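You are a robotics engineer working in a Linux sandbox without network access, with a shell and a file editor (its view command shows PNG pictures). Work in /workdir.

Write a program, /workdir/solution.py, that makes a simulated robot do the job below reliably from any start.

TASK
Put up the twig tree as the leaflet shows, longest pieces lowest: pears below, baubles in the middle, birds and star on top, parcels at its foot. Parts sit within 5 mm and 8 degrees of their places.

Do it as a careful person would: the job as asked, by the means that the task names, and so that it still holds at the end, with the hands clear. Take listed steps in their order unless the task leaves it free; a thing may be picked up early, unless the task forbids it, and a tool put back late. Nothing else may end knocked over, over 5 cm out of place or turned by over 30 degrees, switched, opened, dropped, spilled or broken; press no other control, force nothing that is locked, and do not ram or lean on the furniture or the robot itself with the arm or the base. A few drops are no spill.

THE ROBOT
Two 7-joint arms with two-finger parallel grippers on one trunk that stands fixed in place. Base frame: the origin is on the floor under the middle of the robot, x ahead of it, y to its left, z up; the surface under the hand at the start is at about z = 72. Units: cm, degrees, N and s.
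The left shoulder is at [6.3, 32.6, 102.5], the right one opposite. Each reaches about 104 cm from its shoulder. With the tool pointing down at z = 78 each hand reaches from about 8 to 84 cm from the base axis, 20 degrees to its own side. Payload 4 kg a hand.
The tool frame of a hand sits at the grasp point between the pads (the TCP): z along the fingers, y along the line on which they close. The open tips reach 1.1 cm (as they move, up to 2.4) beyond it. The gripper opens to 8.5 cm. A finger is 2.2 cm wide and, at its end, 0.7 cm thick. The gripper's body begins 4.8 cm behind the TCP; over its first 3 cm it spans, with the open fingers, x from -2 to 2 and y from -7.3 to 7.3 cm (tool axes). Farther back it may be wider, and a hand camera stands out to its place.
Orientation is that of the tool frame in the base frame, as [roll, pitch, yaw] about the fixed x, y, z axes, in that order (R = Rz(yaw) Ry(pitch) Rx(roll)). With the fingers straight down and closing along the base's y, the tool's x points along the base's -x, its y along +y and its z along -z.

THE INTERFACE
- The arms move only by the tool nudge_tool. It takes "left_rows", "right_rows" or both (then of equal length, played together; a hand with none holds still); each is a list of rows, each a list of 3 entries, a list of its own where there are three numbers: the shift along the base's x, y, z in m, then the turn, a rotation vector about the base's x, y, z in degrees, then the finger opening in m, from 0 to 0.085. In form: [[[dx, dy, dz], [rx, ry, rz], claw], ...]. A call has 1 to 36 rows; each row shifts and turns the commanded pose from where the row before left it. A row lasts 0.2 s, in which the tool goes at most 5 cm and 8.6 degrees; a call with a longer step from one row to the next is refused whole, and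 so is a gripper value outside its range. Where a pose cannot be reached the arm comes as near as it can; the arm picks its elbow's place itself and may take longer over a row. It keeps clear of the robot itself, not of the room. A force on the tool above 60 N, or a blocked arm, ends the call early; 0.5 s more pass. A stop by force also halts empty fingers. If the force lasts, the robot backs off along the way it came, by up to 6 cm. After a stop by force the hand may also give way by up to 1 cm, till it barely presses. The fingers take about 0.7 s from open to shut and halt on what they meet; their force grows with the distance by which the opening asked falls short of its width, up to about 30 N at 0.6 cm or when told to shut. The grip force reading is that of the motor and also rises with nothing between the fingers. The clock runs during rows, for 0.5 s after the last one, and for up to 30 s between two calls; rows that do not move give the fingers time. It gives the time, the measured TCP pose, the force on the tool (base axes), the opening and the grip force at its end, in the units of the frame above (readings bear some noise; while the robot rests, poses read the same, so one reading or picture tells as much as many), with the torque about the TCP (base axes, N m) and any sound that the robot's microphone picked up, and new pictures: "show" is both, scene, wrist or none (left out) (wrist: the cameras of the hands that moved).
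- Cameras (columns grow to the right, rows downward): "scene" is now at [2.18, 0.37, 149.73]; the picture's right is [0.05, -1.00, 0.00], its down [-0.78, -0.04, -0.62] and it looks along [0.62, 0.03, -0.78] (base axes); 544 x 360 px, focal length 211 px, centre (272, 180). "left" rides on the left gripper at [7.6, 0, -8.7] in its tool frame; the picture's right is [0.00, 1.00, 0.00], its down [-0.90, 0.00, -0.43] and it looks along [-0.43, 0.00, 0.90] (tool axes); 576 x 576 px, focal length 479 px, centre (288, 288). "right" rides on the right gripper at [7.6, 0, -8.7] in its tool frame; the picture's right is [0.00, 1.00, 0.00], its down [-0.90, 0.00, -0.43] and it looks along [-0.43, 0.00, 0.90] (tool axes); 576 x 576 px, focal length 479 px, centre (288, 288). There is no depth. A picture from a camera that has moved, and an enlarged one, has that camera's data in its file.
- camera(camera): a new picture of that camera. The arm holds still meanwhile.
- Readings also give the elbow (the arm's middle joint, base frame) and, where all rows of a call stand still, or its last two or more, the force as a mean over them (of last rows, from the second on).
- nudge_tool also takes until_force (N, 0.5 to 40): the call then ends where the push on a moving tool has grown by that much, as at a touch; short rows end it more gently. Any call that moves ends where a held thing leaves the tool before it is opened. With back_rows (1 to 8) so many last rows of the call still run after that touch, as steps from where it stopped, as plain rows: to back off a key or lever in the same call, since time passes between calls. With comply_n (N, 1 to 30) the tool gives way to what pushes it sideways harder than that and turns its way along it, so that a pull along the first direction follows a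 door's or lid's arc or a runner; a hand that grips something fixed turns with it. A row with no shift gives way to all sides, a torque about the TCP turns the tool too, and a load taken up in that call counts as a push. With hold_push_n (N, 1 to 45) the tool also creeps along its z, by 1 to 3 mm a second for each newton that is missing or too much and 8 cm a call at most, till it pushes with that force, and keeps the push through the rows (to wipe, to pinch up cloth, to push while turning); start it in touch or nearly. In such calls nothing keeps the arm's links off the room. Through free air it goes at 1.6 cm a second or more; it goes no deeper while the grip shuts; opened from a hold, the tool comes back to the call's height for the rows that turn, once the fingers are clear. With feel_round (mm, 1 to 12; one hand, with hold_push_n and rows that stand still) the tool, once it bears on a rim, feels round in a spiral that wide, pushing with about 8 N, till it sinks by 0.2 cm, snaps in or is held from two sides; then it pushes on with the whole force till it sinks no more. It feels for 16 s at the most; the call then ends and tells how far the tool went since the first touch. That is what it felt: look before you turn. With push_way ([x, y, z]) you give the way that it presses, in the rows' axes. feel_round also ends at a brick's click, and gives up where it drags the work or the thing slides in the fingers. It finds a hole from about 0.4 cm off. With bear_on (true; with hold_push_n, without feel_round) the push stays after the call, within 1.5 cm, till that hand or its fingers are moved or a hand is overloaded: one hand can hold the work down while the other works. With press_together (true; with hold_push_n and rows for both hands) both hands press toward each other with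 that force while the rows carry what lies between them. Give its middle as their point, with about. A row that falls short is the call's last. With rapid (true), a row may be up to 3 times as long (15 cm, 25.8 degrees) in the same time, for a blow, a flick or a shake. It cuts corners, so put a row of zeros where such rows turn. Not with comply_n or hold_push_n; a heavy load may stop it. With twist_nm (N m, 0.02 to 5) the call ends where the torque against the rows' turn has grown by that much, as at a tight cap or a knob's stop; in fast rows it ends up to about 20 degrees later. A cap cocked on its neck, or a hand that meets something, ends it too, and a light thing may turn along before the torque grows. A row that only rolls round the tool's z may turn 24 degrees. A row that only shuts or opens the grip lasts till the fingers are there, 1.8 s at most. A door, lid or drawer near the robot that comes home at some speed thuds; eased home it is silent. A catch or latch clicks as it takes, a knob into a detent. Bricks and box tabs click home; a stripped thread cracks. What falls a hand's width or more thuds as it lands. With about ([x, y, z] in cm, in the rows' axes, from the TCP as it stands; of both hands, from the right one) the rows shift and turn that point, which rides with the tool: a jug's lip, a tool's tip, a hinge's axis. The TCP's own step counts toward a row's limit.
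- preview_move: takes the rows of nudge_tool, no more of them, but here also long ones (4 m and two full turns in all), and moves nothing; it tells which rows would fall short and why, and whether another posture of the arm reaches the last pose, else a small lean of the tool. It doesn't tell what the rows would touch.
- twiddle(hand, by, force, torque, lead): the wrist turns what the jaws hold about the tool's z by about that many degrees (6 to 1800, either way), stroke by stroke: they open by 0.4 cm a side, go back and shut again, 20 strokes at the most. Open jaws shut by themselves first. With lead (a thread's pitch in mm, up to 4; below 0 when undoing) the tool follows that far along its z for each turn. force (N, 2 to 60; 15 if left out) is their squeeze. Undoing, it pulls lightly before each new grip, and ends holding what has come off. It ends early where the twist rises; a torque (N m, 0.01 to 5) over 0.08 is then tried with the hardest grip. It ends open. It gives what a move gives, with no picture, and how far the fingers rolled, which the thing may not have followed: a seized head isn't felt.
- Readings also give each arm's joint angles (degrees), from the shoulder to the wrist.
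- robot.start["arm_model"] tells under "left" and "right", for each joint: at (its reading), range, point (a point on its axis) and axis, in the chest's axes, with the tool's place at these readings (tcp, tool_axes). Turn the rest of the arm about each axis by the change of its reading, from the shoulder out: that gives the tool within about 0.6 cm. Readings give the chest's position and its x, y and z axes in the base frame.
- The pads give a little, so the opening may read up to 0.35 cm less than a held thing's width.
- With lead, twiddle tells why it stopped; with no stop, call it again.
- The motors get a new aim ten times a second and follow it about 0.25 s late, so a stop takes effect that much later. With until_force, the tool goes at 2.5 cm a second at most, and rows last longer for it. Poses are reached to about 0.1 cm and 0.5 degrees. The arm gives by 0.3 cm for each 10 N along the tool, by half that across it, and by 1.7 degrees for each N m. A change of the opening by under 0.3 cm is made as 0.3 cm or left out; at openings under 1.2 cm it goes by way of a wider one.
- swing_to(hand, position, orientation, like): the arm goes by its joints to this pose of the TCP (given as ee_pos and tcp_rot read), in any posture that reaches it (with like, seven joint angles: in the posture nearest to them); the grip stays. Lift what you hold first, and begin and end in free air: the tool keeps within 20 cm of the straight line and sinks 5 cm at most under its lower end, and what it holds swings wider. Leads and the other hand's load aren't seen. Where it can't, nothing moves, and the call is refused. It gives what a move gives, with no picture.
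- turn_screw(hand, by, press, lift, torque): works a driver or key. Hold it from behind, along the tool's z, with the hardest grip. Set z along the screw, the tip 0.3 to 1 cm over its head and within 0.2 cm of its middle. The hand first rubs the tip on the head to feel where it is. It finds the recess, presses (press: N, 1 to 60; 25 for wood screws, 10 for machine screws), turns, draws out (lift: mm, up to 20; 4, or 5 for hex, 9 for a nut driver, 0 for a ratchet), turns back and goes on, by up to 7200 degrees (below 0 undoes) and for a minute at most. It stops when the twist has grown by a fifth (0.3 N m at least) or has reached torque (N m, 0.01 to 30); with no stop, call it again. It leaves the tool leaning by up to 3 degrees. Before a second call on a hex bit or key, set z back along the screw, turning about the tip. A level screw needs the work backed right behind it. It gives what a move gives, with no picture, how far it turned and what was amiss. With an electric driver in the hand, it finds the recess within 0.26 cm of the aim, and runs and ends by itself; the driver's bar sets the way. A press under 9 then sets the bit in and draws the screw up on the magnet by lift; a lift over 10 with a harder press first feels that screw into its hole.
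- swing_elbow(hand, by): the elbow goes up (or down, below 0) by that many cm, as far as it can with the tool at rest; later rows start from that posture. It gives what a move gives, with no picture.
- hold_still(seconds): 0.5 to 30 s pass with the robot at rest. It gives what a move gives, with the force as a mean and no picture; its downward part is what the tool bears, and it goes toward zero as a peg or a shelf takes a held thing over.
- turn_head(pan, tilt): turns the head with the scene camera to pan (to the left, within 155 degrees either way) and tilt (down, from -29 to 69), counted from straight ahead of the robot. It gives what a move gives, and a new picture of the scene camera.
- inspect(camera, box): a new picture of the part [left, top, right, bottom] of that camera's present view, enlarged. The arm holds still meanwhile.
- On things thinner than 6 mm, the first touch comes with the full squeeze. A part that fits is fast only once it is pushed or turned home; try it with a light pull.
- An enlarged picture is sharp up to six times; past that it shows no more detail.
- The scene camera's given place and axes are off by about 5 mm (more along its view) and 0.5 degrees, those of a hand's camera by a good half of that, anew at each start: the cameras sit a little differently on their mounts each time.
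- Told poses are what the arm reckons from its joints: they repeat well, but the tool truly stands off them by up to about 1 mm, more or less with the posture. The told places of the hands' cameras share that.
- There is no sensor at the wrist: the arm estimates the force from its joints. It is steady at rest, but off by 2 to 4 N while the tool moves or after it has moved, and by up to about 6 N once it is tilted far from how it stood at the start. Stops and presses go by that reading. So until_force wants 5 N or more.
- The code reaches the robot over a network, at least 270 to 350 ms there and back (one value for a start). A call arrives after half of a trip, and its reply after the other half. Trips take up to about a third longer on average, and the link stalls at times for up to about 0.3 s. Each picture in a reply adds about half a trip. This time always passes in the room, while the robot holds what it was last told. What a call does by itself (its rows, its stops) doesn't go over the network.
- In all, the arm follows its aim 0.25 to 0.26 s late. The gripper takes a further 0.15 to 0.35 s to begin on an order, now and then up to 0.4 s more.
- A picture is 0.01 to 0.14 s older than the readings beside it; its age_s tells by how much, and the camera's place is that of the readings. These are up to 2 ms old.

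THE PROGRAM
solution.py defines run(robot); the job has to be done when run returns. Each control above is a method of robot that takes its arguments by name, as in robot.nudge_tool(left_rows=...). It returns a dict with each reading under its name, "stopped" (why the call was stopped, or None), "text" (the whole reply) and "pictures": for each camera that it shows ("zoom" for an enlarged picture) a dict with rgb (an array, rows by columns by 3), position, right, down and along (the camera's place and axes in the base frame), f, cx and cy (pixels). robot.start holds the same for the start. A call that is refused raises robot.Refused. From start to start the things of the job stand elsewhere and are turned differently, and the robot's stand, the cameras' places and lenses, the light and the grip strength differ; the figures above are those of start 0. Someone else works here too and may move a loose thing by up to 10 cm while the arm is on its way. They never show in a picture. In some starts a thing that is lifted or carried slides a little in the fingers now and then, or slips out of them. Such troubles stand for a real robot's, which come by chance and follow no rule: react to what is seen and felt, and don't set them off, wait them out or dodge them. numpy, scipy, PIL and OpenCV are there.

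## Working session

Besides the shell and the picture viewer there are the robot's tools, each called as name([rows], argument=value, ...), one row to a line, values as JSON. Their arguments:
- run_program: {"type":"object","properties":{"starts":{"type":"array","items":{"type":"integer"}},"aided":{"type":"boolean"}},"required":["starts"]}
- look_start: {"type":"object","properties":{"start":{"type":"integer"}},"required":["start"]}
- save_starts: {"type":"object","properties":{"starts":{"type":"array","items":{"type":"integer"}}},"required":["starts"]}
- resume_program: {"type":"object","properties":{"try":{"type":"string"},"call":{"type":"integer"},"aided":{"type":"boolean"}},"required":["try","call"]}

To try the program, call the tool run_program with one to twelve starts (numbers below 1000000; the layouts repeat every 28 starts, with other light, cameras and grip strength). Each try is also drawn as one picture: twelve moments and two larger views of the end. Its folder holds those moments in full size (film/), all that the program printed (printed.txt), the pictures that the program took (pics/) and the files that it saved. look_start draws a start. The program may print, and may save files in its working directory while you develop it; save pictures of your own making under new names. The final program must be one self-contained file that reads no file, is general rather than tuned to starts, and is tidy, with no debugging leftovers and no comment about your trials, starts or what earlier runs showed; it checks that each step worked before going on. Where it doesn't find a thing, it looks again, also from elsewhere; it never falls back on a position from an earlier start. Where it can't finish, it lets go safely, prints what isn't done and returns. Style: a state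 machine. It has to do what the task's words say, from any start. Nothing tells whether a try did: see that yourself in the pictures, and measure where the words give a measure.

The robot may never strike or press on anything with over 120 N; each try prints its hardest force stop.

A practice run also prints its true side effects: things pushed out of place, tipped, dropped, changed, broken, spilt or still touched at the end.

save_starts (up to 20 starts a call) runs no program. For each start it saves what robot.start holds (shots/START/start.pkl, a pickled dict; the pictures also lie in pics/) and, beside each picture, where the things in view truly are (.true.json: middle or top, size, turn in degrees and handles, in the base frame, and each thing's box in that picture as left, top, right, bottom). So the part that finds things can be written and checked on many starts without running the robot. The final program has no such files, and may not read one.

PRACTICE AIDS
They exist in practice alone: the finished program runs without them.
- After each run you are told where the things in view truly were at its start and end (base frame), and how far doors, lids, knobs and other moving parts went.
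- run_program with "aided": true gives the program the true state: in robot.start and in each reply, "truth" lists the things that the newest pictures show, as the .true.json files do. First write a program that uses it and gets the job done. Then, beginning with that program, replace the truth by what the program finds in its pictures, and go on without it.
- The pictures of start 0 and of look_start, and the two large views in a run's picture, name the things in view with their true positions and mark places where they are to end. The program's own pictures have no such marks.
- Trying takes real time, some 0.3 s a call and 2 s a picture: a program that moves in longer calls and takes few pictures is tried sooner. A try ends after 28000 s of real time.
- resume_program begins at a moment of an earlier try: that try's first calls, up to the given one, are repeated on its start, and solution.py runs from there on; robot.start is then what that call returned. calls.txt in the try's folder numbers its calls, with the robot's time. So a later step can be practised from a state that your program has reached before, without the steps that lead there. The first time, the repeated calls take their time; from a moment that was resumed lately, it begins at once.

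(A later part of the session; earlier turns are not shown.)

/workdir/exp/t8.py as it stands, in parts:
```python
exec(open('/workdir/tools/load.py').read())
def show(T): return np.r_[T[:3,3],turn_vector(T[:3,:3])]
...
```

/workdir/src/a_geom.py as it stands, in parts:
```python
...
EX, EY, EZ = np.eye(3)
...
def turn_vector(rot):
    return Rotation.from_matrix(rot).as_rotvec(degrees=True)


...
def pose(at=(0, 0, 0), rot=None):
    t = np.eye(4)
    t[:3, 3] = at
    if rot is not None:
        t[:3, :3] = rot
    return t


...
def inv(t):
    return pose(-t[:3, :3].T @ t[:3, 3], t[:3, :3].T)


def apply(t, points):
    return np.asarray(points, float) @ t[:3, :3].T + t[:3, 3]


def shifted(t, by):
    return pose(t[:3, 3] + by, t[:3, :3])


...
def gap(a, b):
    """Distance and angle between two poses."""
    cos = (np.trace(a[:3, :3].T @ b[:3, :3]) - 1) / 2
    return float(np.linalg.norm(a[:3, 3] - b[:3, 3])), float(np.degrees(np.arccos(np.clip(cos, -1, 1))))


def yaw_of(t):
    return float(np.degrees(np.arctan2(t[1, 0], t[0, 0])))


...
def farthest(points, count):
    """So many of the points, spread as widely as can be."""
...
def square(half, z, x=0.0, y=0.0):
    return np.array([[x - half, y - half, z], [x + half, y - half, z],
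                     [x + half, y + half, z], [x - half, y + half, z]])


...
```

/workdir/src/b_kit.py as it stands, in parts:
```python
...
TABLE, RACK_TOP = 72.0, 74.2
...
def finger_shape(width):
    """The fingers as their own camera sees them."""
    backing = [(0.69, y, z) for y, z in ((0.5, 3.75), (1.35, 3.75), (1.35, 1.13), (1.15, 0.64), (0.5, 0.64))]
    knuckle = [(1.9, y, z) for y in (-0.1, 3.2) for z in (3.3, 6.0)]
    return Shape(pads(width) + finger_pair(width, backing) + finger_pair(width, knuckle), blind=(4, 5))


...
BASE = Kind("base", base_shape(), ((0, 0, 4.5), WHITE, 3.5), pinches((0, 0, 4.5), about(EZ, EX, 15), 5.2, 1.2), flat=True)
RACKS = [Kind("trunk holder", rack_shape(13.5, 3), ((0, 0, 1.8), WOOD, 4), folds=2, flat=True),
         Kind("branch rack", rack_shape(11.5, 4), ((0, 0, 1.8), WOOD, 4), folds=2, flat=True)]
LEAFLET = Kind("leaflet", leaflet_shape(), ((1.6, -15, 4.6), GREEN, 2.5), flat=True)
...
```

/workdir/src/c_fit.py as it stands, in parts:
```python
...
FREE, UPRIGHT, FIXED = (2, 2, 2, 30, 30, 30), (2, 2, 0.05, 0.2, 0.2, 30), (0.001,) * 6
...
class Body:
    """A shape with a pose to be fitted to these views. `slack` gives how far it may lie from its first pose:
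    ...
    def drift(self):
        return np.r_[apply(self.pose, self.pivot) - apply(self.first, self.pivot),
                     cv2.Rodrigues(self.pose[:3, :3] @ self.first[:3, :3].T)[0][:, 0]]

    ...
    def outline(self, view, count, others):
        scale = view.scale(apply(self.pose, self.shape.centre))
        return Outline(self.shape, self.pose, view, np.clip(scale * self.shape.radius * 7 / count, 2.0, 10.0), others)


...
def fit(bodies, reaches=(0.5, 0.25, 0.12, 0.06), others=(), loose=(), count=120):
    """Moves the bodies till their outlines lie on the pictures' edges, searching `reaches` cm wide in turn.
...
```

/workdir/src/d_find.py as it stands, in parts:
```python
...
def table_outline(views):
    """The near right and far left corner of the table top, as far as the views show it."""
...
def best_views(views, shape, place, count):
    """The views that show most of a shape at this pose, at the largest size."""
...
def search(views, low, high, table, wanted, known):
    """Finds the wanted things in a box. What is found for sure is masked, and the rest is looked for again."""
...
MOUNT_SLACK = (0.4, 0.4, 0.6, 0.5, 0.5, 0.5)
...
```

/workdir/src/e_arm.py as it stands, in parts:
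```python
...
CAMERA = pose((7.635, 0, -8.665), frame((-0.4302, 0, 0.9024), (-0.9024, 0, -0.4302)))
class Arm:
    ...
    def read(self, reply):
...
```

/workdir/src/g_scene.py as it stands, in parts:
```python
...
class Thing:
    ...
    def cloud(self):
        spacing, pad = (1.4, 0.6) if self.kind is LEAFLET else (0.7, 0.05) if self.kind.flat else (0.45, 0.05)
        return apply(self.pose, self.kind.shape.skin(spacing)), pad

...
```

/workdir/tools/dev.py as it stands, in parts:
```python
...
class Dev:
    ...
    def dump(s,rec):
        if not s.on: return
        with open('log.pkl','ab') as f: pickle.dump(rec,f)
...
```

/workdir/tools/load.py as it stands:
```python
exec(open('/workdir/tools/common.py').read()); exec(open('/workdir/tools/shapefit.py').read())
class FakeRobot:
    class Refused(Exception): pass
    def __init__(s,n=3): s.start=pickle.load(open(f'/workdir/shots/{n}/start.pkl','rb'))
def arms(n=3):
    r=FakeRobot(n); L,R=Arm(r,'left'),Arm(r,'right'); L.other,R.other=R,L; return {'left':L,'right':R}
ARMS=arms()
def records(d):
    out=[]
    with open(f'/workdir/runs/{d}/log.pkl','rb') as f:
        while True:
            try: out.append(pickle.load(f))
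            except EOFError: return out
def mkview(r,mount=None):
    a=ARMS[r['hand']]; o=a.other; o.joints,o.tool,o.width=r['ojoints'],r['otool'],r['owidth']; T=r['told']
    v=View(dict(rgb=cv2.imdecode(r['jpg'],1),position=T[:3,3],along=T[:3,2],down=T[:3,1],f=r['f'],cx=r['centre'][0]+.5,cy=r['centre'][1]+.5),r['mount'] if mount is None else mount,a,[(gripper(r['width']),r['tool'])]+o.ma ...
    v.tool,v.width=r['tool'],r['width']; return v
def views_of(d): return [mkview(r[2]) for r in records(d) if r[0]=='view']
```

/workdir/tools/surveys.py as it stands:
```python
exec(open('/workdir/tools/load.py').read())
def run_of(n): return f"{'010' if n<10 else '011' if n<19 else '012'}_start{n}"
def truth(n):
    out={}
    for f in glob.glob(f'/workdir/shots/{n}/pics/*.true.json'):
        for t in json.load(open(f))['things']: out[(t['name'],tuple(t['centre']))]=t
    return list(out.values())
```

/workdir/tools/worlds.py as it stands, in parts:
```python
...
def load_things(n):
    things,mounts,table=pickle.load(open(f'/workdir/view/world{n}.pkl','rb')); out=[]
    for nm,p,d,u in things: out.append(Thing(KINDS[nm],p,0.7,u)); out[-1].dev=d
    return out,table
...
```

```bash
cd /workdir && ls runs | tr '\n' ' '; du -sh runs; df -h . | tail -1; cat tools/common.py | head -40; cat tools/build.py; cat tools/lg.sh
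```

```text
003_start1 004_start0 005_start0 006_start0 006_start12 006_start2 006_start24 007_start0 008_start0 009_start0 009_start3 010_start0 010_start1 010_start2 010_start3 010_start4 010_start5 010_start6 010_start7 010_start8 010_start9 011_start10 011_start11 011_start12 011_start13 011_start14 011_start15 011_start16 011_start17 011_start18 012_start19 012_start20 012_start21 012_start22 012_start23 012_start24 012_start25 012_start26 012_start27 013_start1 013_start21 013_start24 013_start3 014_start1 015_start1 015_start10 015_start14 015_start24 016_start16 016_start19 016_start24 016_start6 3.6G	runs
/dev/vda        252G  5.1G   77G   7% /
import pickle,json,sys,time,glob,os
os.environ.setdefault('OPENBLAS_NUM_THREADS','1')
for _f in sorted(glob.glob('/workdir/src/[a-z]_*.py')):
    exec(compile(open(_f).read(),_f,'exec'))
np.set_printoptions(precision=3,suppress=True,linewidth=170)
def draw(view,items,sz=None,gamma=0.75,spacing=3,others=()):
    im=(255*(view.rgb/255.)**gamma).astype(np.uint8); k=1
    if sz: k=sz/im.shape[0]; im=cv2.resize(im,None,fx=k,fy=k,interpolation=cv2.INTER_AREA if k<1 else cv2.INTER_CUBIC)
    cols=[(0,255,255),(255,0,255),(0,255,0),(255,0,0)]
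    for i,(sh,T) in enumerate(items):
        o=Outline(sh,T,view,spacing/k,[x for j,x in enumerate(items) if j!=i]+list(others))
        for p in ((view.project(apply(T,o.points))+0.5)*k-0.5).round().astype(int):
            if 0<=p[0]<im.shape[1] and 0<=p[1]<im.shape[0]: im[p[1],p[0]]=cols[i%4]
    return im
def sheet(ims,cols=4,name='a',labels=None):
    ims=[i.copy() for i in ims]
    if labels:
        for im,l in zip(ims,labels): cv2.putText(im,str(l),(4,14),0,0.45,(255,255,0),1)
    H=max(i.shape[0] for i in ims); W=max(i.shape[1] for i in ims)
    ims=[np.pad(i,((0,H-i.shape[0]),(0,W-i.shape[1]),(0,0))) for i in ims]
    while len(ims)%cols: ims.append(np.zeros_like(ims[0]))
    cv2.imwrite(f'/workdir/view/{name}.png',np.vstack([np.hstack(ims[i:i+cols]) for i in range(0,len(ims),cols)])[...,::-1])
def triang(views,pix):
    A=np.zeros((3,3));b=np.zeros(3)
    for v,p in zip(views,pix):
        r=v.ray(p); M=np.eye(3)-np.outer(r,r); A+=M; b+=M@v.eye
    X=np.linalg.solve(A,b); return X,[float(np.linalg.norm(np.cross(v.ray(p),X-v.eye)).round(3)) for v,p in zip(views,pix)]
class _Dev:
    def log(s,*a): pass
    def view(s,v): pass
    def dump(s,r): pass
DEV=_Dev()
def crop(view,things,sz=200,pad=1.25,others=()):
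    sh,T=things[0]; c=apply(T,sh.centre); r=max(sh.radius*pad,2.2)*view.scale(c); p=view.project(c); k=sz/(2*r)
    M=np.array([[k,0,sz/2-k*p[0]],[0,k,sz/2-k*p[1]]]); im=cv2.warpAffine((255*(view.rgb/255.)**0.75).astype(np.uint8),M,(sz,sz),flags=cv2.INTER_CUBIC if k>1 else cv2.INTER_LINEAR)
    for i,(sh,T) in enumerate(things):
        o=Outline(sh,T,view,3/k,list(others)+[x for j,x in enumerate(things) if j!=i])
        for q in (view.project(apply(T,o.points))*k+M[:,2]).round().astype(int):
            if 0<=q.min() and q.max()<sz: im[q[1],q[0]]=[(0,255,255),(255,0,255),(0,255,0)][i%3]
    return im
"""python3 tools/build.py [final] [extra files...] -> solution.py"""
import sys,glob,re
args=sys.argv[1:]; final='final' in args; args=[a for a in args if a!='final']
text=''.join(open(f).read().rstrip('\n')+'\n\n\n' for f in sorted(glob.glob('/workdir/src/[a-z]_*.py')))
if final: text=''.join(l for l in text.splitlines(True) if not l.rstrip().endswith('#D'))
else: text+=open('/workdir/tools/dev.py').read()+'\n'+''.join(open(a).read()+'\n' for a in args)
text=text.rstrip('\n')+'\n'
compile(text,'solution.py','exec'); open('/workdir/solution.py','w').write(text); print(len(text.splitlines()),'lines')
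# lg.sh run from to : compact log between call numbers
awk -v a=$2 -v b=$3 '{n=substr($1,2)+0; if(n>=a&&n<=b) print}' runs/$1/out.txt | grep -v -E "${4:-drive|stopped:}" | sed -E 's/ [0-9]+s r[0-9]+ c[0-9]+\]/]/; s/array\(//g; s/\)+//g; s/\(//g; s/ +/ /g; s/np.float64//g; s/; the commanded.*(\[[^[]*\] \[[^[]*\])$/ \1/; s/the force on the tool changed by as much as was asked/FORCE/; s/\[ /[/g; s/ ,/,/g' | cut -c1-230
```

```bash
cd /workdir && time python3 exp/t8.py 016_start24:540 016_start6 016_start16 016_start19:600 2>&1 | tail -30; head -c 1500 runs/016_start24/out.txt
```

```text
016_start24 left 20 fing [-0.25 -0.14 -0.08 -0.08 -0.01 -0.03] ref [-0.21 -0.17 -0.09 -0.22 -0.19 -0.14] 
      bundle [-0.27 -0.09 -0.15 -0.04  0.07 -0.04] base [51.64 -0.1  71.92] 0.67 tip err fing [ 0.01 -0.05  0.07] ref [ 0.   -0.05  0.05]
      res sd [0.03 0.02 0.03] max [0.07 0.07 0.1 ] 20
016_start24 right 22 fing [ 0.07 -0.1   0.55  0.08 -0.1  -0.14] ref [ 0.09 -0.42  0.49  0.06 -0.2  -0.15] 
      bundle [ 0.11 -0.14  0.48  0.07 -0.24 -0.15] base [51.91 -0.21 72.05] 0.65 tip err fing [-0.02  0.03  0.07] ref [-0.01 -0.28  0.02]
      res sd [0.01 0.01 0.02] max [0.02 0.03 0.03] 20
016_start6 left 18 fing [-0.33  0.03  0.17  0.14 -0.24  0.04] ref [-0.31  0.01  0.11  0.13 -0.34  0.  ] 
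      bundle [-0.3   0.06  0.11  0.11 -0.38  0.1 ] base [57.67  1.86 71.9 ] 0.68 tip err fing [ 0.   -0.03  0.06] ref [-0.   -0.06  0.01]
      res sd [0.02 0.01 0.05] max [0.03 0.03 0.1 ] 18
016_start6 right 23 fing [-0.1  -0.12  0.18  0.09  0.06  0.23] ref [-0.1   0.    0.18  0.59  0.09  0.37] 
      bundle [-0.1   0.    0.05  0.6   0.08  0.28] base [57.53  1.87 71.98] 0.68 tip err fing [ 0.   -0.01  0.11] ref [0.01 0.   0.13]
      res sd [0.01 0.01 0.02] max [0.02 0.03 0.07] 22
016_start16 left 21 fing [ 0.17  0.17  0.3  -0.03  0.03  0.11] ref [ 0.09  0.31  0.23 -0.2   0.22  0.36] 
      bundle [ 0.25  0.18  0.12 -0.23 -0.14 -0.1 ] base [51.36  8.37 71.95] 0.61 tip err fing [-0.05 -0.05  0.19] ref [-0.1   0.13  0.11]
      res sd [0.04 0.05 0.03] max [0.13 0.11 0.09] 21
016_start16 right 23 fing [ 0.11 -0.09  0.32  0.04  0.03  0.  ] ref [ 0.   -0.18  0.49  0.03  0.66  0.2 ] 
      bundle [ 0.1  -0.11  0.21 -0.04  0.1  -0.04] base [51.48  8.2  71.99] 0.67 tip err fing [-0.01  0.    0.11] ref [ 0.01 -0.08  0.28]
      res sd [0.01 0.01 0.02] max [0.04 0.02 0.03] 22
016_start19 left 29 fing [-0.37 -0.4  -0.24  0.14  0.04  0.14] ref [-0.35 -0.43 -0.38  0.13 -0.13  0.08] 
      bundle [-0.34 -0.33 -0.39  0.25 -0.1   0.08] base [55.54  3.14 71.93] 0.62 tip err fing [-0.   -0.05  0.15] ref [-0.01 -0.07  0.  ]
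      res sd [0.02 0.02 0.03] max [0.04 0.04 0.07] 23
016_start19 right 23 fing [-0.07  0.12 -0.21 -0.03 -0.09 -0.06] ref [-0.04  0.11 -0.27 -0.12 -0.23 -0.13] 
      bundle [-0.06  0.14 -0.35  0.01 -0.14 -0.13] base [55.4   3.13 72.01] 0.64 tip err fing [-0.   -0.01  0.14] ref [-0.   -0.    0.07]
      res sd [0.01 0.02 0.03] max [0.04 0.03 0.09] 23
[0 0s r0 c3] == SURVEY 
[4 8s r12 c3] fingers 0.948811948299408 2
[7 13s r17 c3] fingers 0.9474276304244995 1
[10 24s r31 c3] drive right 34 (0.13498586967618342, 0.0) [-73.4  13.4 -47.   97.5   6.6  66.2 -64.5] 13
[12 28s r36 c3] drive left 2 (0.02025099963917838, 0.22360679558823846) [ -82.2   43.  -101.1  107.8   42.3   84.1  152.1] 59
[14 31s r40 c3] drive left 5 (0.0953661004409893, 0.31622773341474253) [-56.5  30.5 -95.2 111.   31.8  74.8 131. ] 41
[16 33s r44 c4] drive left 5 (0.03578419656019524, 0.20000000547772803) [-12.8  30.4 -75.7  99.5  30.7  74.7 110.3] 37
[18 36s r48 c4] drive left 4 (0.06601069669876285, 0.42426384132077605) [ -7.4  41.2 -67.9  80.8  37.6  82.7 120.3] 45
[20 38s r52 c4] drive left 5 (0.09893265023172575, 0.24502016036188626) [-37.7  37.7 -75.8  91.7  36.8  79.8 138.1] 45
[22 40s r56 c4] drive left 5 (0.04507932187146891, 0.3000000020439678) [-60.2  42.3 -78.9  88.6  41.3  83.5 159.4] 51
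[24 42s r60 c4] drive left 4 (0.07835289465052725, 0.37402560866329376) [-40.5  51.4 -69.2  62.3  46.8  92.7 164.6] 55
[26 45s r64 c4] drive left 5 (0.028097988721819282, 0.19999995017373304) [-23.2  49.2 -68.1  66.2  44.7  90.4 145.1] 52
[28 47s r68 c4] drive left 5 (0.016172625173925672, 0.22360677858470446) [  0.9  53.1 -64.3  53.7  46.4  94.5 132.3] 53
[30 49s r72 c4] drive left 3 (0.09839242052295792, 0.0) [  2.9  54.3 -59.6  49.8  55.1  82.8 135.5] 51
[32 52s r77 c4] drive left 5 (0.19175159042008472, 0.23407241043036395) [-20.8  51.  -65.5  62.3  53.3  
real	0m29.801s
user	0m27.818s
sys	0m1.412s
```

```bash
cd /workdir && cat > exp/t9cache.py <<'EOF'
exec(open('/workdir/tools/load.py').read())
def solve(d,last=10**9):
    R=records(d); Vr=[r[2] for r in R if r[0]=='view']; L=[r[2] for r in R if r[0]=='locate']
    bs=[(l['call'],l['out'][k][0]) for l in L for k,b in enumerate(l['bodies']) if b[0]=='base' and l['call']<last]
    B=bs[-1][1]; first=min(c for c,p in bs if np.linalg.norm(p[:3,3]-B[:3,3])<1.5 and gap(p,B)[1]<3); first=0 if first==bs[0][0] else first
    out={'first':first,'B0':bs[0][1],'call0':bs[0][0]}
    for h in ('left','right'):
        rs=[r for r in Vr if r['hand']==h]; fing=rs[1]['mount']; ref=rs[-1]['mount']
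        early=[r for r in rs if r['call']<=bs[0][0]]
        rs=[r for r in rs[1:] if first<=r['call']<last]; vs=[]
        for r in rs:
            T=r['told']@ref; p=apply(inv(T),B[:3,3]+4*EZ); px=np.array(r['centre'])+r['f']*p[:2]/p[2]
            if 8<p[2]<45 and (px>20).all() and (px<556).all(): vs.append(r)
        if len(vs)>36: vs=vs[::len(vs)//36+1]
        recs=vs; vs=[mkview(r,fing) for r in vs]
        body=Body(BASE.shape,B,vs,(1,1,1,0.3,0.3,3)); c=fit([body],(0.8,0.6,0.4,0.3,0.2,0.12,0.08,0.06),loose=[(vs,(1,1,1,1,1,1))],count=300)[0]
        out[h]=dict(M=fing@c,base=body.pose,score=body.score,early=early,recs=recs,fing=fing,ref=ref)
    pickle.dump(out,open(f'/workdir/exp/cal_{d}.pkl','wb')); print(d,first,[(len(out[h]['early']),len(out[h]['recs']),round(out[h]['score'],2)) for h in('left','right')],out['left']['base'][:3,3],out['right']['base'][:3,3])
for a in sys.argv[1:]:
    d,_,n=a.partition(':')
    try: solve(d,int(n or 10**9))
    except Exception as e: print(d,'fail',repr(e))
EOF
(python3 exp/t9cache.py 016_start24:540 016_start6 016_start16 016_start19:600 015_start1 015_start10 &  python3 exp/t9cache.py 015_start14 015_start24 014_start1 013_start21 013_start3 013_start24; wait) 2>&1 | tail -14
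```

```text
015_start14 131 [(13, 10, 0.81), (11, 13, 0.75)] [55.495  3.94  71.924] [55.287  3.984 70.768]
015_start24 0 [(13, 15, 0.87), (11, 15, 0.85)] [51.782 -0.256 71.013] [51.924 -0.208 72.246]
014_start1 fail FileNotFoundError(2, 'No such file or directory')
013_start21 fail IndexError('list index out of range')
013_start3 fail IndexError('list index out of range')
013_start24 fail IndexError('list index out of range')
016_start24 0 [(13, 20, 0.67), (13, 32, 0.65)] [51.644 -0.102 71.918] [51.918 -0.211 72.035]
016_start6 73 [(13, 36, 0.67), (13, 34, 0.68)] [57.673  1.862 71.906] [57.535  1.865 71.993]
016_start16 111 [(13, 21, 0.61), (13, 34, 0.67)] [51.359  8.374 71.949] [51.484  8.192 72.015]
016_start19 95 [(13, 29, 0.62), (13, 34, 0.63)] [55.542  3.138 71.933] [55.394  3.126 72.01 ]
015_start1 0 [(13, 8, 0.86), (11, 11, 0.82)] [43.108  7.362 71.794] [42.935  7.23  72.17 ]
015_start10 79 [(13, 21, 0.65), (11, 28, 0.61)] [47.692 11.119 71.859] [47.592 11.01  72.066]
```

```bash
cd /workdir && cat > exp/t9.py <<'EOF'
exec(open('/workdir/tools/load.py').read())
np.set_printoptions(precision=2,suppress=True,linewidth=170)
def show(T): return np.r_[T[:3,3],turn_vector(T[:3,:3])]
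tip=apply(inv(CAMERA),(0,0,1.5))
runs='016_start24 016_start6 016_start16 016_start19 015_start10'.split()
C={d:pickle.load(open(f'exp/cal_{d}.pkl','rb')) for d in runs}
for dw in (0,0.03,0.05):
    E=[];S=[]
    for d in runs:
        for h in ('left','right'):
            c=C[d][h]; v=mkview(c['early'][0],c['M']); v.masks=[]
            # mount fixed in rotation at the bundle's, translation free
            b=Body(finger_shape(v.width+dw),v.tool,[v],FIXED)
            k=fit([b],(0.2,0.1,0.05,0.03),loose=[([v],(0.5,0.5,0.5,0.001,0.001,0.001))],count=300)[0]
            E.append(apply(k,tip)-tip); S.append(b.score)
    print(dw,'mean',np.mean(E,0),'sd',np.std(E,0),np.mean(S)); 
    if dw==0: print(np.array(E).T, [round(C[d][h]['early'][0]['width'],2) for d in runs for h in ('left','right')])
EOF
python3 exp/t9.py
```

```text
0 mean [-0.01 -0.02  0.12] sd [0.02 0.03 0.04] 0.9408724784851075
[[ 0.01 -0.02 -0.   -0.01 -0.05 -0.01 -0.   -0.    0.01 -0.01]
 [-0.05  0.05 -0.02 -0.02 -0.05  0.   -0.05 -0.02  0.02 -0.05]
 [ 0.07  0.06  0.07  0.12  0.19  0.13  0.14  0.14  0.14  0.11]] [3.0, 3.04, 3.04, 3.0, 2.97, 3.04, 3.04, 3.0, 3.0, 3.05]
0.03 mean [-0.01 -0.03  0.01] sd [0.02 0.03 0.04] 0.9412993252277374
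0.05 mean [-0.01 -0.04 -0.07] sd [0.01 0.03 0.04] 0.9394503116607666
```

```bash
cd /workdir && cat > exp/t9.py <<'EOF'
exec(open('/workdir/tools/load.py').read())
np.set_printoptions(precision=2,suppress=True,linewidth=170)
def show(T): return np.r_[T[:3,3],turn_vector(T[:3,:3])]
tip=apply(inv(CAMERA),(0,0,1.5))
runs=sys.argv[1:]
H=('left','right')
def evaluate(C,mounts,offs):
    vs=[]
    for h in H:
        for r in C[h]['recs'][::2]:
            v=mkview(r,mounts[h]); v.pose=shifted(v.pose,offs[h]); v.h=h; vs.append(v)
    B=C['left']['base']; body=Body(BASE.shape,B,vs,(1,1,1,0.3,0.3,3)); fit([body],(0.5,0.3,0.2,0.12,0.08),count=200)
    res=[]
    for v in vs:
        b=Body(BASE.shape,body.pose,[v],(0.3,0.3,0.3,0.01,0.01,0.01)); fit([b],(0.5,0.3,0.15,0.08,0.05),count=200)
        if b.score>0.5 and b.seen>70: res.append(v.pose[:3,:3].T@b.drift()[:3])
    return f'score {body.score:.2f} z {body.pose[2,3]:.2f} rms {np.sqrt(np.mean(np.square(res),0))} max {np.abs(res).max(0)}'
for d in runs:
    C=pickle.load(open(f'exp/cal_{d}.pkl','rb'))
    views={h:[mkview(r,C[h]['fing']) for r in C[h]['early'][1:13]] for h in H}
    allv=views['left']+views['right']
    table=table_outline(allv); large=search(allv,(*table[0],73),(*table[1],77.5),table,[BASE]+RACKS,[])
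    mounts={};offs={};poses={}
    for h in H:
        fv=mkview(C[h]['early'][0],C[h]['fing']); fv.masks=[]
        bodies=[Body(finger_shape(3.03+0.4*(fv.width-3.0)),fv.tool,[fv],FIXED)]
        for t in large: bodies.append(Body(*t.solid,best_views(views[h],*t.solid,8),(1,1,1,0.1,0.1,3)))
        c=fit(bodies,(0.6,0.4,0.2,0.1,0.06,0.04),loose=[([fv]+views[h],MOUNT_SLACK)],count=300)[0]
        mounts[h]=C[h]['fing']@c; e=inv(C[h]['M'])@mounts[h]
        poses[h]=[b.pose for b in bodies[1:]]
        print(d,h,'err',show(e),'tip',apply(e,tip)-tip,[(t.kind.name[:5],len(b.hits),b.seen,round(b.score,2)) for t,b in zip(large,bodies[1:])])
    for t,a,b in zip(large,poses['left'],poses['right']): print('    ',t.kind.name,a[:3,3],(a-b)[:3,3])
    print('     bundle diff',(C['left']['base']-C['right']['base'])[:3,3],C['left']['base'][2,3])
    k=[t.kind for t in large].index(BASE); mid=np.r_[(poses['left'][k]+poses['right'][k])[:2,3]/2,TABLE]
    offs={h:mid-poses[h][k][:3,3] for h in H}
    print('   old',evaluate(C,{h:C[h]['ref'] for h in H},{h:np.zeros(3) for h in H}))
    print('   new',evaluate(C,mounts,offs))
    print('   new0',evaluate(C,mounts,{h:np.zeros(3) for h in H}))
    print('   bun',evaluate(C,{h:C[h]['M'] for h in H},{h:(C['left']['base']-C[h]['base'])[:3,3] for h in H}))
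EOF
(python3 exp/t9.py 016_start24 016_start6 015_start10 > /tmp/a.txt 2>&1 & python3 exp/t9.py 016_start16 016_start19 > /tmp/b.txt 2>&1; wait); cat /tmp/a.txt /tmp/b.txt
```

```text
016_start24 left err [ 0.06 -0.09 -0.03 -0.13 -0.26 -0.09] tip [ 0.   -0.06 -0.04] [('branc', 8, 3500, 0.93), ('trunk', 3, 285, 0.92), ('base', 3, 2979, 0.9)]
016_start24 right err [-0.04  0.03 -0.01 -0.06  0.1   0.04] tip [-0.02  0.04 -0.01] [('branc', 0, 0, 0.0), ('trunk', 8, 3213, 0.77), ('base', 3, 2889, 0.88)]
     branch rack [63.46 20.37 72.16] [-0.01 -0.1   0.11]
     trunk holder [ 63.5  -15.93  71.32] [ 0.05 -0.42 -0.71]
     base [51.64 -0.19 71.94] [-0.36 -0.01 -0.14]
     bundle diff [-0.27  0.11 -0.12] 71.9180987755017
   old score 0.40 z 71.89 rms [0.11 0.19 0.12] max [0.24 0.42 0.26]
   new score 0.49 z 72.02 rms [0.09 0.05 0.05] max [0.23 0.12 0.08]
   new0 score 0.32 z 71.87 rms [0.1  0.17 0.15] max [0.27 0.34 0.28]
   bun score 0.67 z 71.92 rms [0.02 0.02 0.03] max [0.06 0.04 0.1 ]
016_start6 left err [-0.01 -0.01  0.04  0.04  0.02 -0.07] tip [-0.   -0.02  0.04] [('branc', 8, 3226, 0.94), ('trunk', 3, 373, 0.86), ('base', 4, 3681, 0.89)]
016_start6 right err [-0.   -0.02  0.04  0.06 -0.02  0.06] tip [-0.01 -0.03  0.04] [('branc', 0, 0, 0.0), ('trunk', 8, 3107, 0.81), ('base', 4, 3154, 0.86)]
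     branch rack [62.26 24.07 72.1 ] [ 0.01 -0.06  0.03]
     trunk holder [ 64.85 -14.85  71.78] [ 0.29 -0.05 -0.19]
     base [64.7   3.49 71.9 ] [ 0.15  0.03 -0.04]
     bundle diff [ 0.14 -0.   -0.09] 71.90643210605903
   old score 0.46 z 71.86 rms [0.05 0.07 0.09] max [0.11 0.12 0.35]
   new score 0.65 z 71.99 rms [0.02 0.03 0.06] max [0.05 0.09 0.21]
   new0 score 0.52 z 71.90 rms [0.05 0.06 0.11] max [0.1  0.12 0.46]
   bun score 0.67 z 71.91 rms [0.01 0.02 0.04] max [0.03 0.04 0.09]
015_start10 left err [ 0.03 -0.01  0.09 -0.08 -0.13 -0.06] tip [0.01 0.01 0.08] [('branc', 8, 3213, 0.91), ('base', 6, 5677, 0.86), ('trunk', 4, 1379, 0.82)]
015_start10 right err [ 0.07 -0.08  0.12 -0.11 -0.4  -0.19] tip [-0.01 -0.05  0.12] [('branc', 0, 0, 0.0), ('base', 3, 1629, 0.84), ('trunk', 4, 1455, 0.77)]
     branch rack [62.24 34.08 72.01] [ 0.   -0.09  0.05]
     base [61.42 10.89 71.8 ] [0.07 0.22 0.04]
     trunk holder [57.3  -2.97 71.82] [ 0.12  0.26 -0.06]
     bundle diff [ 0.1   0.11 -0.21] 71.85939460621286
   old score 0.31 z 71.91 rms [0.07 0.11 0.17] max [0.14 0.29 0.23]
   new score 0.38 z 72.05 rms [0.15 0.1  0.1 ] max [0.35 0.28 0.21]
   new0 score 0.35 z 71.96 rms [0.14 0.1  0.13] max [0.28 0.18 0.2 ]
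   bun score 0.64 z 71.86 rms [0.01 0.01 0.03] max [0.03 0.03 0.05]
016_start16 left err [-0.13 -0.05  0.05  0.05  0.46  0.47] tip [-0.05 -0.07  0.06] [('branc', 8, 3275, 0.89), ('base', 7, 5555, 0.85), ('trunk', 3, 1090, 0.83)]
016_start16 right err [-0.01 -0.01  0.11 -0.05 -0.02  0.02] tip [-0.01  0.    0.11] [('branc', 0, 0, 0.0), ('base', 4, 2066, 0.82), ('trunk', 6, 1813, 0.86)]
     branch rack [65.06 36.98 72.05] [0.01 0.16 0.11]
     base [74.3  10.37 71.79] [-0.25  0.43 -0.17]
     trunk holder [68.1  -5.28 71.62] [-0.17  0.35 -0.33]
     bundle diff [-0.13  0.18 -0.07] 71.94948348203069
   old score 0.30 z 71.78 rms [0.16 0.16 0.11] max [0.35 0.36 0.25]
   new score 0.46 z 71.96 rms [0.16 0.12 0.09] max [0.49 0.28 0.22]
   new0 score 0.46 z 71.91 rms [0.16 0.09 0.08] max [0.4  0.22 0.21]
   bun score 0.65 z 71.95 rms [0.03 0.03 0.03] max [0.13 0.11 0.09]
016_start19 left err [-0.   -0.09 -0.02 -0.14 -0.02 -0.  ] tip [-0.01 -0.06 -0.02] [('branc', 8, 3134, 0.91), ('trunk', 4, 359, 0.81), ('base', 5, 4410, 0.84)]
016_start19 right err [ 0.01 -0.04 -0.07 -0.06 -0.07  0.02] tip [-0.   -0.03 -0.08] [('branc', 0, 0, 0.0), ('trunk', 8, 2871, 0.82), ('base', 4, 3217, 0.83)]
     branch rack [67.25 24.1  72.19] [-0.06 -0.09  0.14]
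     trunk holder [ 68.43 -15.43  71.92] [ 0.27 -0.03 -0.17]
     base [71.41  3.01 71.99] [ 0.15  0.   -0.08]
     bundle diff [ 0.15  0.01 -0.08] 71.93322111387639
   old score 0.40 z 71.91 rms [0.11 0.09 0.04] max [0.21 0.23 0.08]
   new score 0.60 z 71.95 rms [0.02 0.03 0.07] max [0.05 0.07 0.16]
   new0 score 0.44 z 71.93 rms [0.08 0.05 0.11] max [0.15 0.13 0.17]
   bun score 0.62 z 71.94 rms [0.01 0.02 0.03] max [0.04 0.05 0.09]
```

```bash
cd /workdir && cat > exp/t10.py <<'EOF'
src=open('/workdir/exp/t9.py').read(); exec(src[:src.index('for d in runs:')])
for d in runs:
    C=pickle.load(open(f'exp/cal_{d}.pkl','rb'))
    for n in (4,6):
        mounts={};poses={}
        for h in H:
            recs=[r for r in C[h]['recs'][1::2]]
            vs=[mkview(r,C[h]['fing']) for r in recs]
            vs=[v for v in vs if len(Body(BASE.shape,C[h]['base'],[v]).outline(v,200,()).points)>250]
            dirs=np.array([np.r_[v.pose[:3,2],0.5*v.pose[:3,1]] for v in vs]); ch=farthest(np.c_[dirs,1e-6*np.arange(len(vs))],n)
            vs=[vs[int(round(k*1e6))] for k in ch[:,-1]]
            fv=mkview(C[h]['early'][0],C[h]['fing']); fv.masks=[]
            bodies=[Body(finger_shape(3.03+0.4*(fv.width-3.0)),fv.tool,[fv],FIXED),Body(BASE.shape,shifted(C[h]['base'],(0.2,-0.2,0.1)),vs,(1,1,1,0.1,0.1,3))]
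            c=fit(bodies,(0.6,0.4,0.2,0.1,0.06,0.04),loose=[([fv]+vs,MOUNT_SLACK)],count=300)[0]
            mounts[h]=C[h]['fing']@c; e=inv(C[h]['M'])@mounts[h]; poses[h]=bodies[1].pose
            print(d,h,len(vs),'err',show(e),'tip',apply(e,tip)-tip,np.array([x.mean() for x in bodies[1].hits.values()]),bodies[1].pose[:3,3])
        mid=np.r_[(poses['left']+poses['right'])[:2,3]/2,TABLE]
        print('   new',evaluate(C,mounts,{h:mid-poses[h][:3,3] for h in H}))
EOF
(python3 exp/t10.py 016_start24 016_start6 015_start10 > /tmp/a.txt 2>&1 & python3 exp/t10.py 016_start16 016_start19 > /tmp/b.txt 2>&1; wait); cat /tmp/a.txt /tmp/b.txt; grep -c "slipped out" runs/01[0-6]*/out.txt | grep -v ":0"
```

```text
016_start24 left 4 err [ 0.03 -0.06  0.   -0.11 -0.09 -0.02] tip [ 0.01 -0.04 -0.  ] [0.91 0.69 0.66 0.64] [51.66 -0.1  71.92]
016_start24 right 4 err [-0.02  0.06  0.07  0.21  0.01  0.09] tip [-0.02  0.01  0.07] [0.89 0.52 0.56 0.62] [51.91 -0.19 71.97]
   new score 0.63 z 72.00 rms [0.03 0.03 0.03] max [0.11 0.06 0.08]
016_start24 left 6 err [ 0.01  0.01 -0.01  0.01 -0.03  0.  ] tip [ 0.    0.01 -0.01] [0.91 0.69 0.67 0.64 0.61 0.63] [51.66 -0.1  71.94]
016_start24 right 6 err [-0.04 -0.    0.06  0.09  0.06  0.04] tip [-0.03 -0.02  0.06] [0.9  0.49 0.56 0.62 0.68 0.59] [51.92 -0.19 71.96]
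   new score 0.65 z 72.00 rms [0.03 0.02 0.03] max [0.09 0.05 0.11]
016_start6 left 4 err [-0.01 -0.04  0.01 -0.06  0.02 -0.01] tip [-0.   -0.02  0.01] [0.72 0.64 0.7  0.62] [57.66  1.86 71.88]
016_start6 right 4 err [-0.01 -0.03  0.01 -0.05  0.02 -0.03] tip [-0.01 -0.02  0.01] [0.84 0.58 0.46 0.7 ] [57.55  1.87 71.97]
   new score 0.66 z 72.01 rms [0.02 0.02 0.04] max [0.04 0.06 0.1 ]
016_start6 left 6 err [-0.02 -0.03 -0.02 -0.05  0.04 -0.07] tip [-0.01 -0.02 -0.02] [0.71 0.64 0.7  0.61 0.67 0.7 ] [57.66  1.85 71.9 ]
016_start6 right 6 err [ 0.02  0.04 -0.01  0.05 -0.05  0.06] tip [ 0.    0.03 -0.01] [0.84 0.57 0.44 0.7  0.84 0.67] [57.53  1.86 72.01]
   new score 0.67 z 72.00 rms [0.02 0.02 0.04] max [0.04 0.06 0.11]
015_start10 left 4 err [ 0.03  0.01  0.03  0.02 -0.09  0.07] tip [0.01 0.   0.03] [0.61 0.56 0.45 0.57] [47.69 11.12 71.84]
015_start10 right 4 err [-0.02  0.07  0.01  0.14  0.05  0.05] tip [-0.01  0.04  0.01] [0.71 0.41 0.61 0.65] [47.64 10.99 72.09]
   new score 0.62 z 72.00 rms [0.03 0.02 0.03] max [0.06 0.04 0.08]
015_start10 left 6 err [ 0.03  0.05 -0.04  0.06 -0.03  0.03] tip [ 0.02  0.04 -0.03] [0.62 0.55 0.45 0.57 0.75 0.74] [47.68 11.13 71.91]
015_start10 right 6 err [-0.02 -0.01  0.02 -0.03  0.05  0.17] tip [-0.02 -0.    0.02] [0.71 0.21 0.61 0.66 0.57 0.53] [47.61 10.98 72.03]
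   new score 0.61 z 72.02 rms [0.02 0.03 0.03] max [0.06 0.08 0.06]
016_start16 left 4 err [-0.08 -0.02  0.13  0.1   0.45 -0.58] tip [ 0.05 -0.05  0.13] [0.82 0.3  0.59 0.58] [51.37  8.37 71.82]
016_start16 right 4 err [-0.04  0.01  0.05  0.07  0.11 -0.13] tip [-0.01 -0.01  0.05] [0.81 0.65 0.69 0.66] [51.47  8.18 71.96]
   new score 0.58 z 72.00 rms [0.07 0.04 0.03] max [0.23 0.11 0.12]
016_start16 left 6 err [-0.   -0.09 -0.06 -0.21 -0.16  0.45] tip [-0.06 -0.04 -0.07] [0.81 0.27 0.25 0.57 0.62 0.55] [51.37  8.34 71.98]
016_start16 right 6 err [-0.   -0.01  0.01 -0.02 -0.   -0.02] tip [-0.   -0.01  0.  ] [0.81 0.64 0.68 0.65 0.45 0.57] [51.48  8.2  72.01]
   new score 0.63 z 71.99 rms [0.03 0.04 0.04] max [0.08 0.13 0.14]
016_start19 left 4 err [-0.05 -0.08  0.03 -0.11  0.09 -0.15] tip [-0.02 -0.05  0.02] [0.8  0.72 0.68 0.69] [55.53  3.12 71.9 ]
016_start19 right 4 err [-0.   -0.01  0.02 -0.01  0.   -0.01] tip [ 0.   -0.01  0.02] [0.88 0.69 0.59 0.64] [55.4   3.13 72.  ]
   new score 0.60 z 72.01 rms [0.02 0.02 0.02] max [0.05 0.07 0.08]
016_start19 left 6 err [-0.04 -0.06  0.03 -0.11  0.08 -0.11] tip [-0.02 -0.04  0.03] [0.8  0.68 0.68 0.69 0.61 0.44] [55.54  3.14 71.91]
016_start19 right 6 err [ 0.    0.01  0.    0.   -0.02  0.01] tip [-0.  0.  0.] [0.88 0.69 0.59 0.63 0.6  0.69] [55.4   3.12 72.01]
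   new score 0.62 z 72.01 rms [0.02 0.02 0.03] max [0.03 0.07 0.1 ]
runs/016_start6/out.txt:1
```

```bash
cd /workdir && cp -r src /tmp/src_before_cal && cat tools/fake.py; cat tools/detect.py | head -50; cat tools/worlds.py | head -40
```

```text
"""Kinematic dry run of the whole job with perfect sight."""
_m=__name__; __name__='x'; exec(open('/workdir/tools/worlds.py').read()); __name__=_m
def show(T): return np.r_[T[:3,3],turn_vector(T[:3,:3])]
class Log:
    def __init__(s): s.lines=[]
    def log(s,*a): s.lines.append(' '.join(map(str,a)))
    def view(s,v): pass
class V: n=0
def exact(arm,q,T):
    for _ in range(6):
        tool,points,axes=arm.chain(q); J=np.hstack([np.cross(axes,tool[:3,3]-points),axes]).T
        e=np.r_[T[:3,3]-tool[:3,3],cv2.Rodrigues(T[:3,:3]@tool[:3,:3].T)[0][:,0]]; q=q+np.degrees(J.T@np.linalg.solve(J@J.T+1e-6*np.eye(6),e))
    return q
CNT=collections.Counter()
def play(arm,path,start=None,**o):
    CNT['calls']+=1; CNT['rows']+=len(path)
    for T in path:
        arm.joints=exact(arm,arm.joints,T); arm.tool=T
        if joint_room(arm.joints)<-3: DEV.log('!! LIMIT',arm.name,arm.joints.round(0)); CNT['limit']+=1; arm.joints=exact(arm,arm.postures(T),T)
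    arm.width=arm.opening or (arm.hold.width if arm.load else getattr(arm,'expect',0))
def swing(arm,T): CNT['swing']+=1; arm.tool=T; arm.joints=exact(arm,arm.postures(T),T)
def set_elbow(arm,q): CNT['elbow']+=1; arm.joints=q
def picture(arm,*a): CNT['pics']+=1; v=V(); v.pose=arm.tool@CAMERA; return v
Arm.play,Arm.swing,Arm.set_elbow,Arm.picture=play,swing,set_elbow,picture
_close=Worker.close_on
def close_on(s,arm,thing,hold): arm.expect=hold.width; _close(arm,thing,hold)
Worker.close_on=close_on
Worker.confirm=lambda s,*a:True
Worker.measure=lambda s,arm,*a:True
Worker.inspect_tree=lambda s:CNT.update(insp=len(s.views_around(np.r_[s.scene.base.pose[:2,3],86],30,(35,45,25,55))))
def locate(bodies,*a):
    for b in bodies: b.hits={0:np.ones(99)}
Worker.sits_right=lambda s,part,step,v:(setattr(part,'pose',step.place),True)[1]
Worker.take_stock=lambda s,*a:None
_watch=Worker.watch
def watch(s,arm,step):
    r=_watch(s,arm,step); CNT['blind']+=not r
    if not r: DEV.log('!! BLIND',step.kind.name)
    return r
Worker.watch=watch
def dry(n):
    global DEV; DEV=Log(); CNT.clear(); job=Job(FakeRobot()); t0=time.time()
    def cal():
        for a in job.arms: a.swing(a.home)
        th,job.scene.table=load_things(n); job.scene.add(th); job.surveys=2
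        for k in job.worker.missing([LEAFLET]): job.scene.add([Thing(k,pose((80,0,72)))])
        for k in job.worker.missing(PARTS): job.scene.add([Thing(k,pose((40,40,73.8)))])
        return []
    job.worker.calibrate=cal; b0=[t for t in load_things(n)[0] if t.kind is BASE][0].pose[:2,3]
    import io,contextlib; o=io.StringIO(); global MOST_TROUBLES; MOST_TROUBLES=6
    with contextlib.redirect_stdout(o): job.run()
    open(f'/tmp/dry{n}.txt','w').write('\n'.join(DEV.lines))
    c=lambda w:sum(l.startswith('== '+w) for l in DEV.lines)
    print(n,f'{time.time()-t0:.0f}s',b0.round(0),job.scene.base.pose[:2,3].round(0),'put',c('PUT'),'ho',c('HAND'),*[f'{k}{v}' for k,v in CNT.items() if v and k not in('calls','pics')],o.getvalue().strip()[:50],*sorted({l[3:60] for l in DEV.lines if l.startswith('!!') and 'LIMIT' not in l}),sep=' ',flush=True)
if __name__=='__main__':
    for n in map(int,sys.argv[1:]): dry(n)
exec(open('/workdir/tools/surveys.py').read())
KINDS={k.name:k for k in PARTS+[BASE,LEAFLET]+RACKS}
def detect(n,verbose=True):
    V=views_of(run_of(n)); A=list(ARMS.values()); F=[V[0],V[13]]; S=V[1:13]+V[14:]; ts=[time.time()]
    for a,v in zip(A,F): a.mount=mount_by_fingers(v)
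    for v in S: v.pose=v.told@v.hand.mount
    ts.append(time.time())
    table=table_outline(S); DEV.table=table
    lo,hi=table; vol=None
    big=search(S,(*lo,73),(*hi,77.5),table,[BASE]+RACKS,[])
    refine_mounts(A,F,S,big)
    big+=find(Volume(S,(*lo,73),(*hi,80),table,big),[LEAFLET])
    parts=search(S,(*lo,72.15),(*hi,82),table,PARTS,big); ts.append(time.time())
    DEV.ts=ts[-1]-ts[0]
    return V,S,vol,big,parts
def report(n,big,parts):
    T=truth(n); errs=[]; bad=[]
    for t in T:
        c=[p for p in big+parts if t['name'].split()[-1] in p.kind.name and (t['name'].split()[0] in p.kind.name or t['name'].split()[0] in('tree','tiny'))]
        if not c: continue
        p=min(c,key=lambda p:np.linalg.norm(p.centre-t['centre'])); P=p.kind.shape.firm_points; ce=apply(p.pose,(P.min(0)+P.max(0))/2)
        if 'parcel' in t['name']: ce=apply(p.pose,(0,0,1.2))
        e=np.linalg.norm(ce-t['centre']); tilt=angle(p.pose[:3,2],EZ); dy=wrap((yaw_of(p.pose)-t['yaw'])*(p.kind.folds))/(p.kind.folds or 1)
        errs.append(e)
        if e>0.6 or abs(tilt-t['tilt'])>6 or abs(dy)>6: bad.append(f"{t['name']} e{e:.1f} t{tilt:.0f}/{t['tilt']} y{dy:.0f}")
    miss=[BASE,LEAFLET]+RACKS+PARTS
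    for p in big+parts: miss.remove(p.kind)
    print(n,f'{DEV.ts:.0f}s e{np.median(errs):.2f}','MISS'*bool(miss),*[k.name for k in miss],'|',*bad[:4],'|',*[f'{p.kind.name} {p.dev[0]:.2f}/{p.dev[1]:.2f}' for p in big+parts if p.merit<0.48 and p.kind is not LEAFLET or p.merit<0.3],flush=True)
if __name__=='__main__':
    for n in map(int,sys.argv[1:]):
        V,S,vol,big,parts=detect(n); report(n,big,parts)
        pickle.dump(([(t.kind.name,t.pose,t.dev,t.upright) for t in big+parts],[a.mount for a in ARMS.values()],DEV.table),open(f'/workdir/view/world{n}.pkl','wb'))
_n=__name__; __name__='x'; exec(open('/workdir/tools/detect.py').read()); __name__=_n
def load_things(n):
    things,mounts,table=pickle.load(open(f'/workdir/view/world{n}.pkl','rb')); out=[]
    for nm,p,d,u in things: out.append(Thing(KINDS[nm],p,0.7,u)); out[-1].dev=d
    return out,table
COL=[(90,90,90),(140,80,40),(230,170,0),(255,255,255),(255,0,0),(0,0,255),(160,0,255),(0,160,0),(255,190,150),(0,0,0),(220,220,255)]
def topmap(things,table,k=2.6,label=''):
    im=np.full((int(90*k),int(115*k),3),30,np.uint8); px=lambda P:(np.column_stack([58-P[:,1],110-P[:,0]])*k).round().astype(np.int32)
    c=px(np.array(table)); cv2.rectangle(im,tuple(c[0].tolist()),tuple(c[1].tolist()),(150,150,140),-1)
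    for W,paint in sorted([(apply(t.pose,P),p) for t in things for P,p in zip(t.kind.shape.solids,t.kind.shape.paints)],key=lambda i:i[0][:,2].max()): cv2.fillConvexPoly(im,cv2.convexHull(px(W)),COL[paint])
    for x in (40,60): im[int((110-x)*k),::6]=(0,255,255)
    im[::6,int(58*k)]=(0,255,255); cv2.putText(im,str(label),(4,14),0,0.5,(255,255,0),1); return im
```

```bash
cd /workdir && cat > /tmp/q.py <<'EOF'
__name__='x'; exec(open('/workdir/tools/worlds.py').read())
for n in range(28):
    th,table=load_things(n); b=[t for t in th if t.kind is BASE][0]; l=[t for t in th if t.kind is LEAFLET]
    print(n,b.pose[:2,3].round(0),[(t.pose[:2,3].round(0),round(yaw_of(t.pose)),np.round(t.dev,2)) for t in l],table.ravel().round(0),round(max(t.cloud[0][:,2].max() for t in th if t.kind is not LEAFLET),1))
EOF
python3 /tmp/q.py | sed 's/array//g'
```

```text
0 [65. 13.] [(([85., 10.]), 0, ([0.69, 0.33]))] [ 26. -50. 104.  67.] 81.5
1 [43.  7.] [(([80.,  5.]), 0, ([0.68, 0.42]))] [ 25. -54. 100.  68.] 81.6
2 [58. -1.] [(([80., -0.]), 0, ([0.63, 0.3 ]))] [ 25. -60.  99.  66.] 80.9
3 [47. -8.] [(([ 84., -11.]), 0, ([0.7 , 0.31]))] [ 26. -67. 104.  68.] 80.9
4 [67.  5.] [(([85.,  1.]), 0, ([0.68, 0.38]))] [ 26. -60. 104.  67.] 80.6
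5 [68.  3.] [(([84., -3.]), 1, ([0.69, 0.38]))] [ 26. -60. 104.  68.] 81.5
6 [65.  3.] [(([80., -0.]), 0, ([0.69, 0.35]))] [ 25. -60. 100.  66.] 80.5
7 [71. -6.] [(([90., -5.]), 0, ([0.71, 0.42]))] [ 30. -64. 110.  68.] 81.0
8 [61. -1.] [(([80., -5.]), 0, ([0.73, 0.34]))] [ 25. -64. 100.  68.] 81.5
9 [61.  2.] [(([80., -1.]), 0, ([0.64, 0.33]))] [ 25. -60. 100.  67.] 81.6
10 [61. 11.] [(([80.,  7.]), 1, ([0.72, 0.42]))] [ 25. -50. 100.  66.] 80.9
11 [69.  9.] [(([85.,  5.]), 0, ([0.72, 0.4 ]))] [ 26. -54. 105.  68.] 81.6
12 [59.  6.] [(([79.,  6.]), 1, ([0.7 , 0.34]))] [ 25. -54. 100.  66.] 80.9
13 [58. -6.] [(([80., -5.]), 0, ([0.72, 0.34]))] [ 25. -64. 100.  68.] 80.9
14 [72.  6.] [(([85.,  5.]), 0, ([0.75, 0.32]))] [ 26. -54. 104.  67.] 81.0
15 [61.  9.] [(([79.,  1.]), -1, ([0.65, 0.41]))] [ 25. -54. 100.  66.] 81.5
16 [74. 10.] [(([85., 10.]), 0, ([0.72, 0.4 ]))] [ 26. -50. 104.  67.] 80.4
17 [57.  8.] [(([79.,  4.]), 2, ([0.65, 0.31]))] [ 26. -54. 100.  67.] 80.9
18 [73. -9.] [(([ 84., -11.]), 2, ([0.69, 0.39]))] [ 26. -67. 105.  67.] 81.6
19 [71.  3.] [(([84.,  1.]), -1, ([0.64, 0.36]))] [ 26. -60. 104.  67.] 80.5
20 [67. -5.] [(([85., -5.]), 0, ([0.71, 0.41]))] [ 26. -64. 104.  68.] 80.9
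21 [60. -7.] [(([80., -5.]), 0, ([0.63, 0.29]))] [ 25. -64. 100.  67.] 80.9
22 [61. 15.] [(([80., 10.]), 0, ([0.76, 0.39]))] [ 24. -50. 100.  68.] 81.5
23 [63.  2.] [(([80.,  0.]), 0, ([0.63, 0.36]))] [ 25. -60. 100.  68.] 81.5
24 [52. -0.] [] [ 25. -60. 100.  67.] 81.6
25 [65.  7.] [(([79.,  3.]), 1, ([0.63, 0.38]))] [ 25. -54. 100.  67.] 81.6
26 [59. -1.] [(([80., -5.]), 0, ([0.69, 0.3 ]))] [ 26. -64. 100.  66.] 80.9
27 [63. -7.] [(([ 79., -12.]), -1, ([0.72, 0.36]))] [ 26. -64. 100.  66.] 81.5
```

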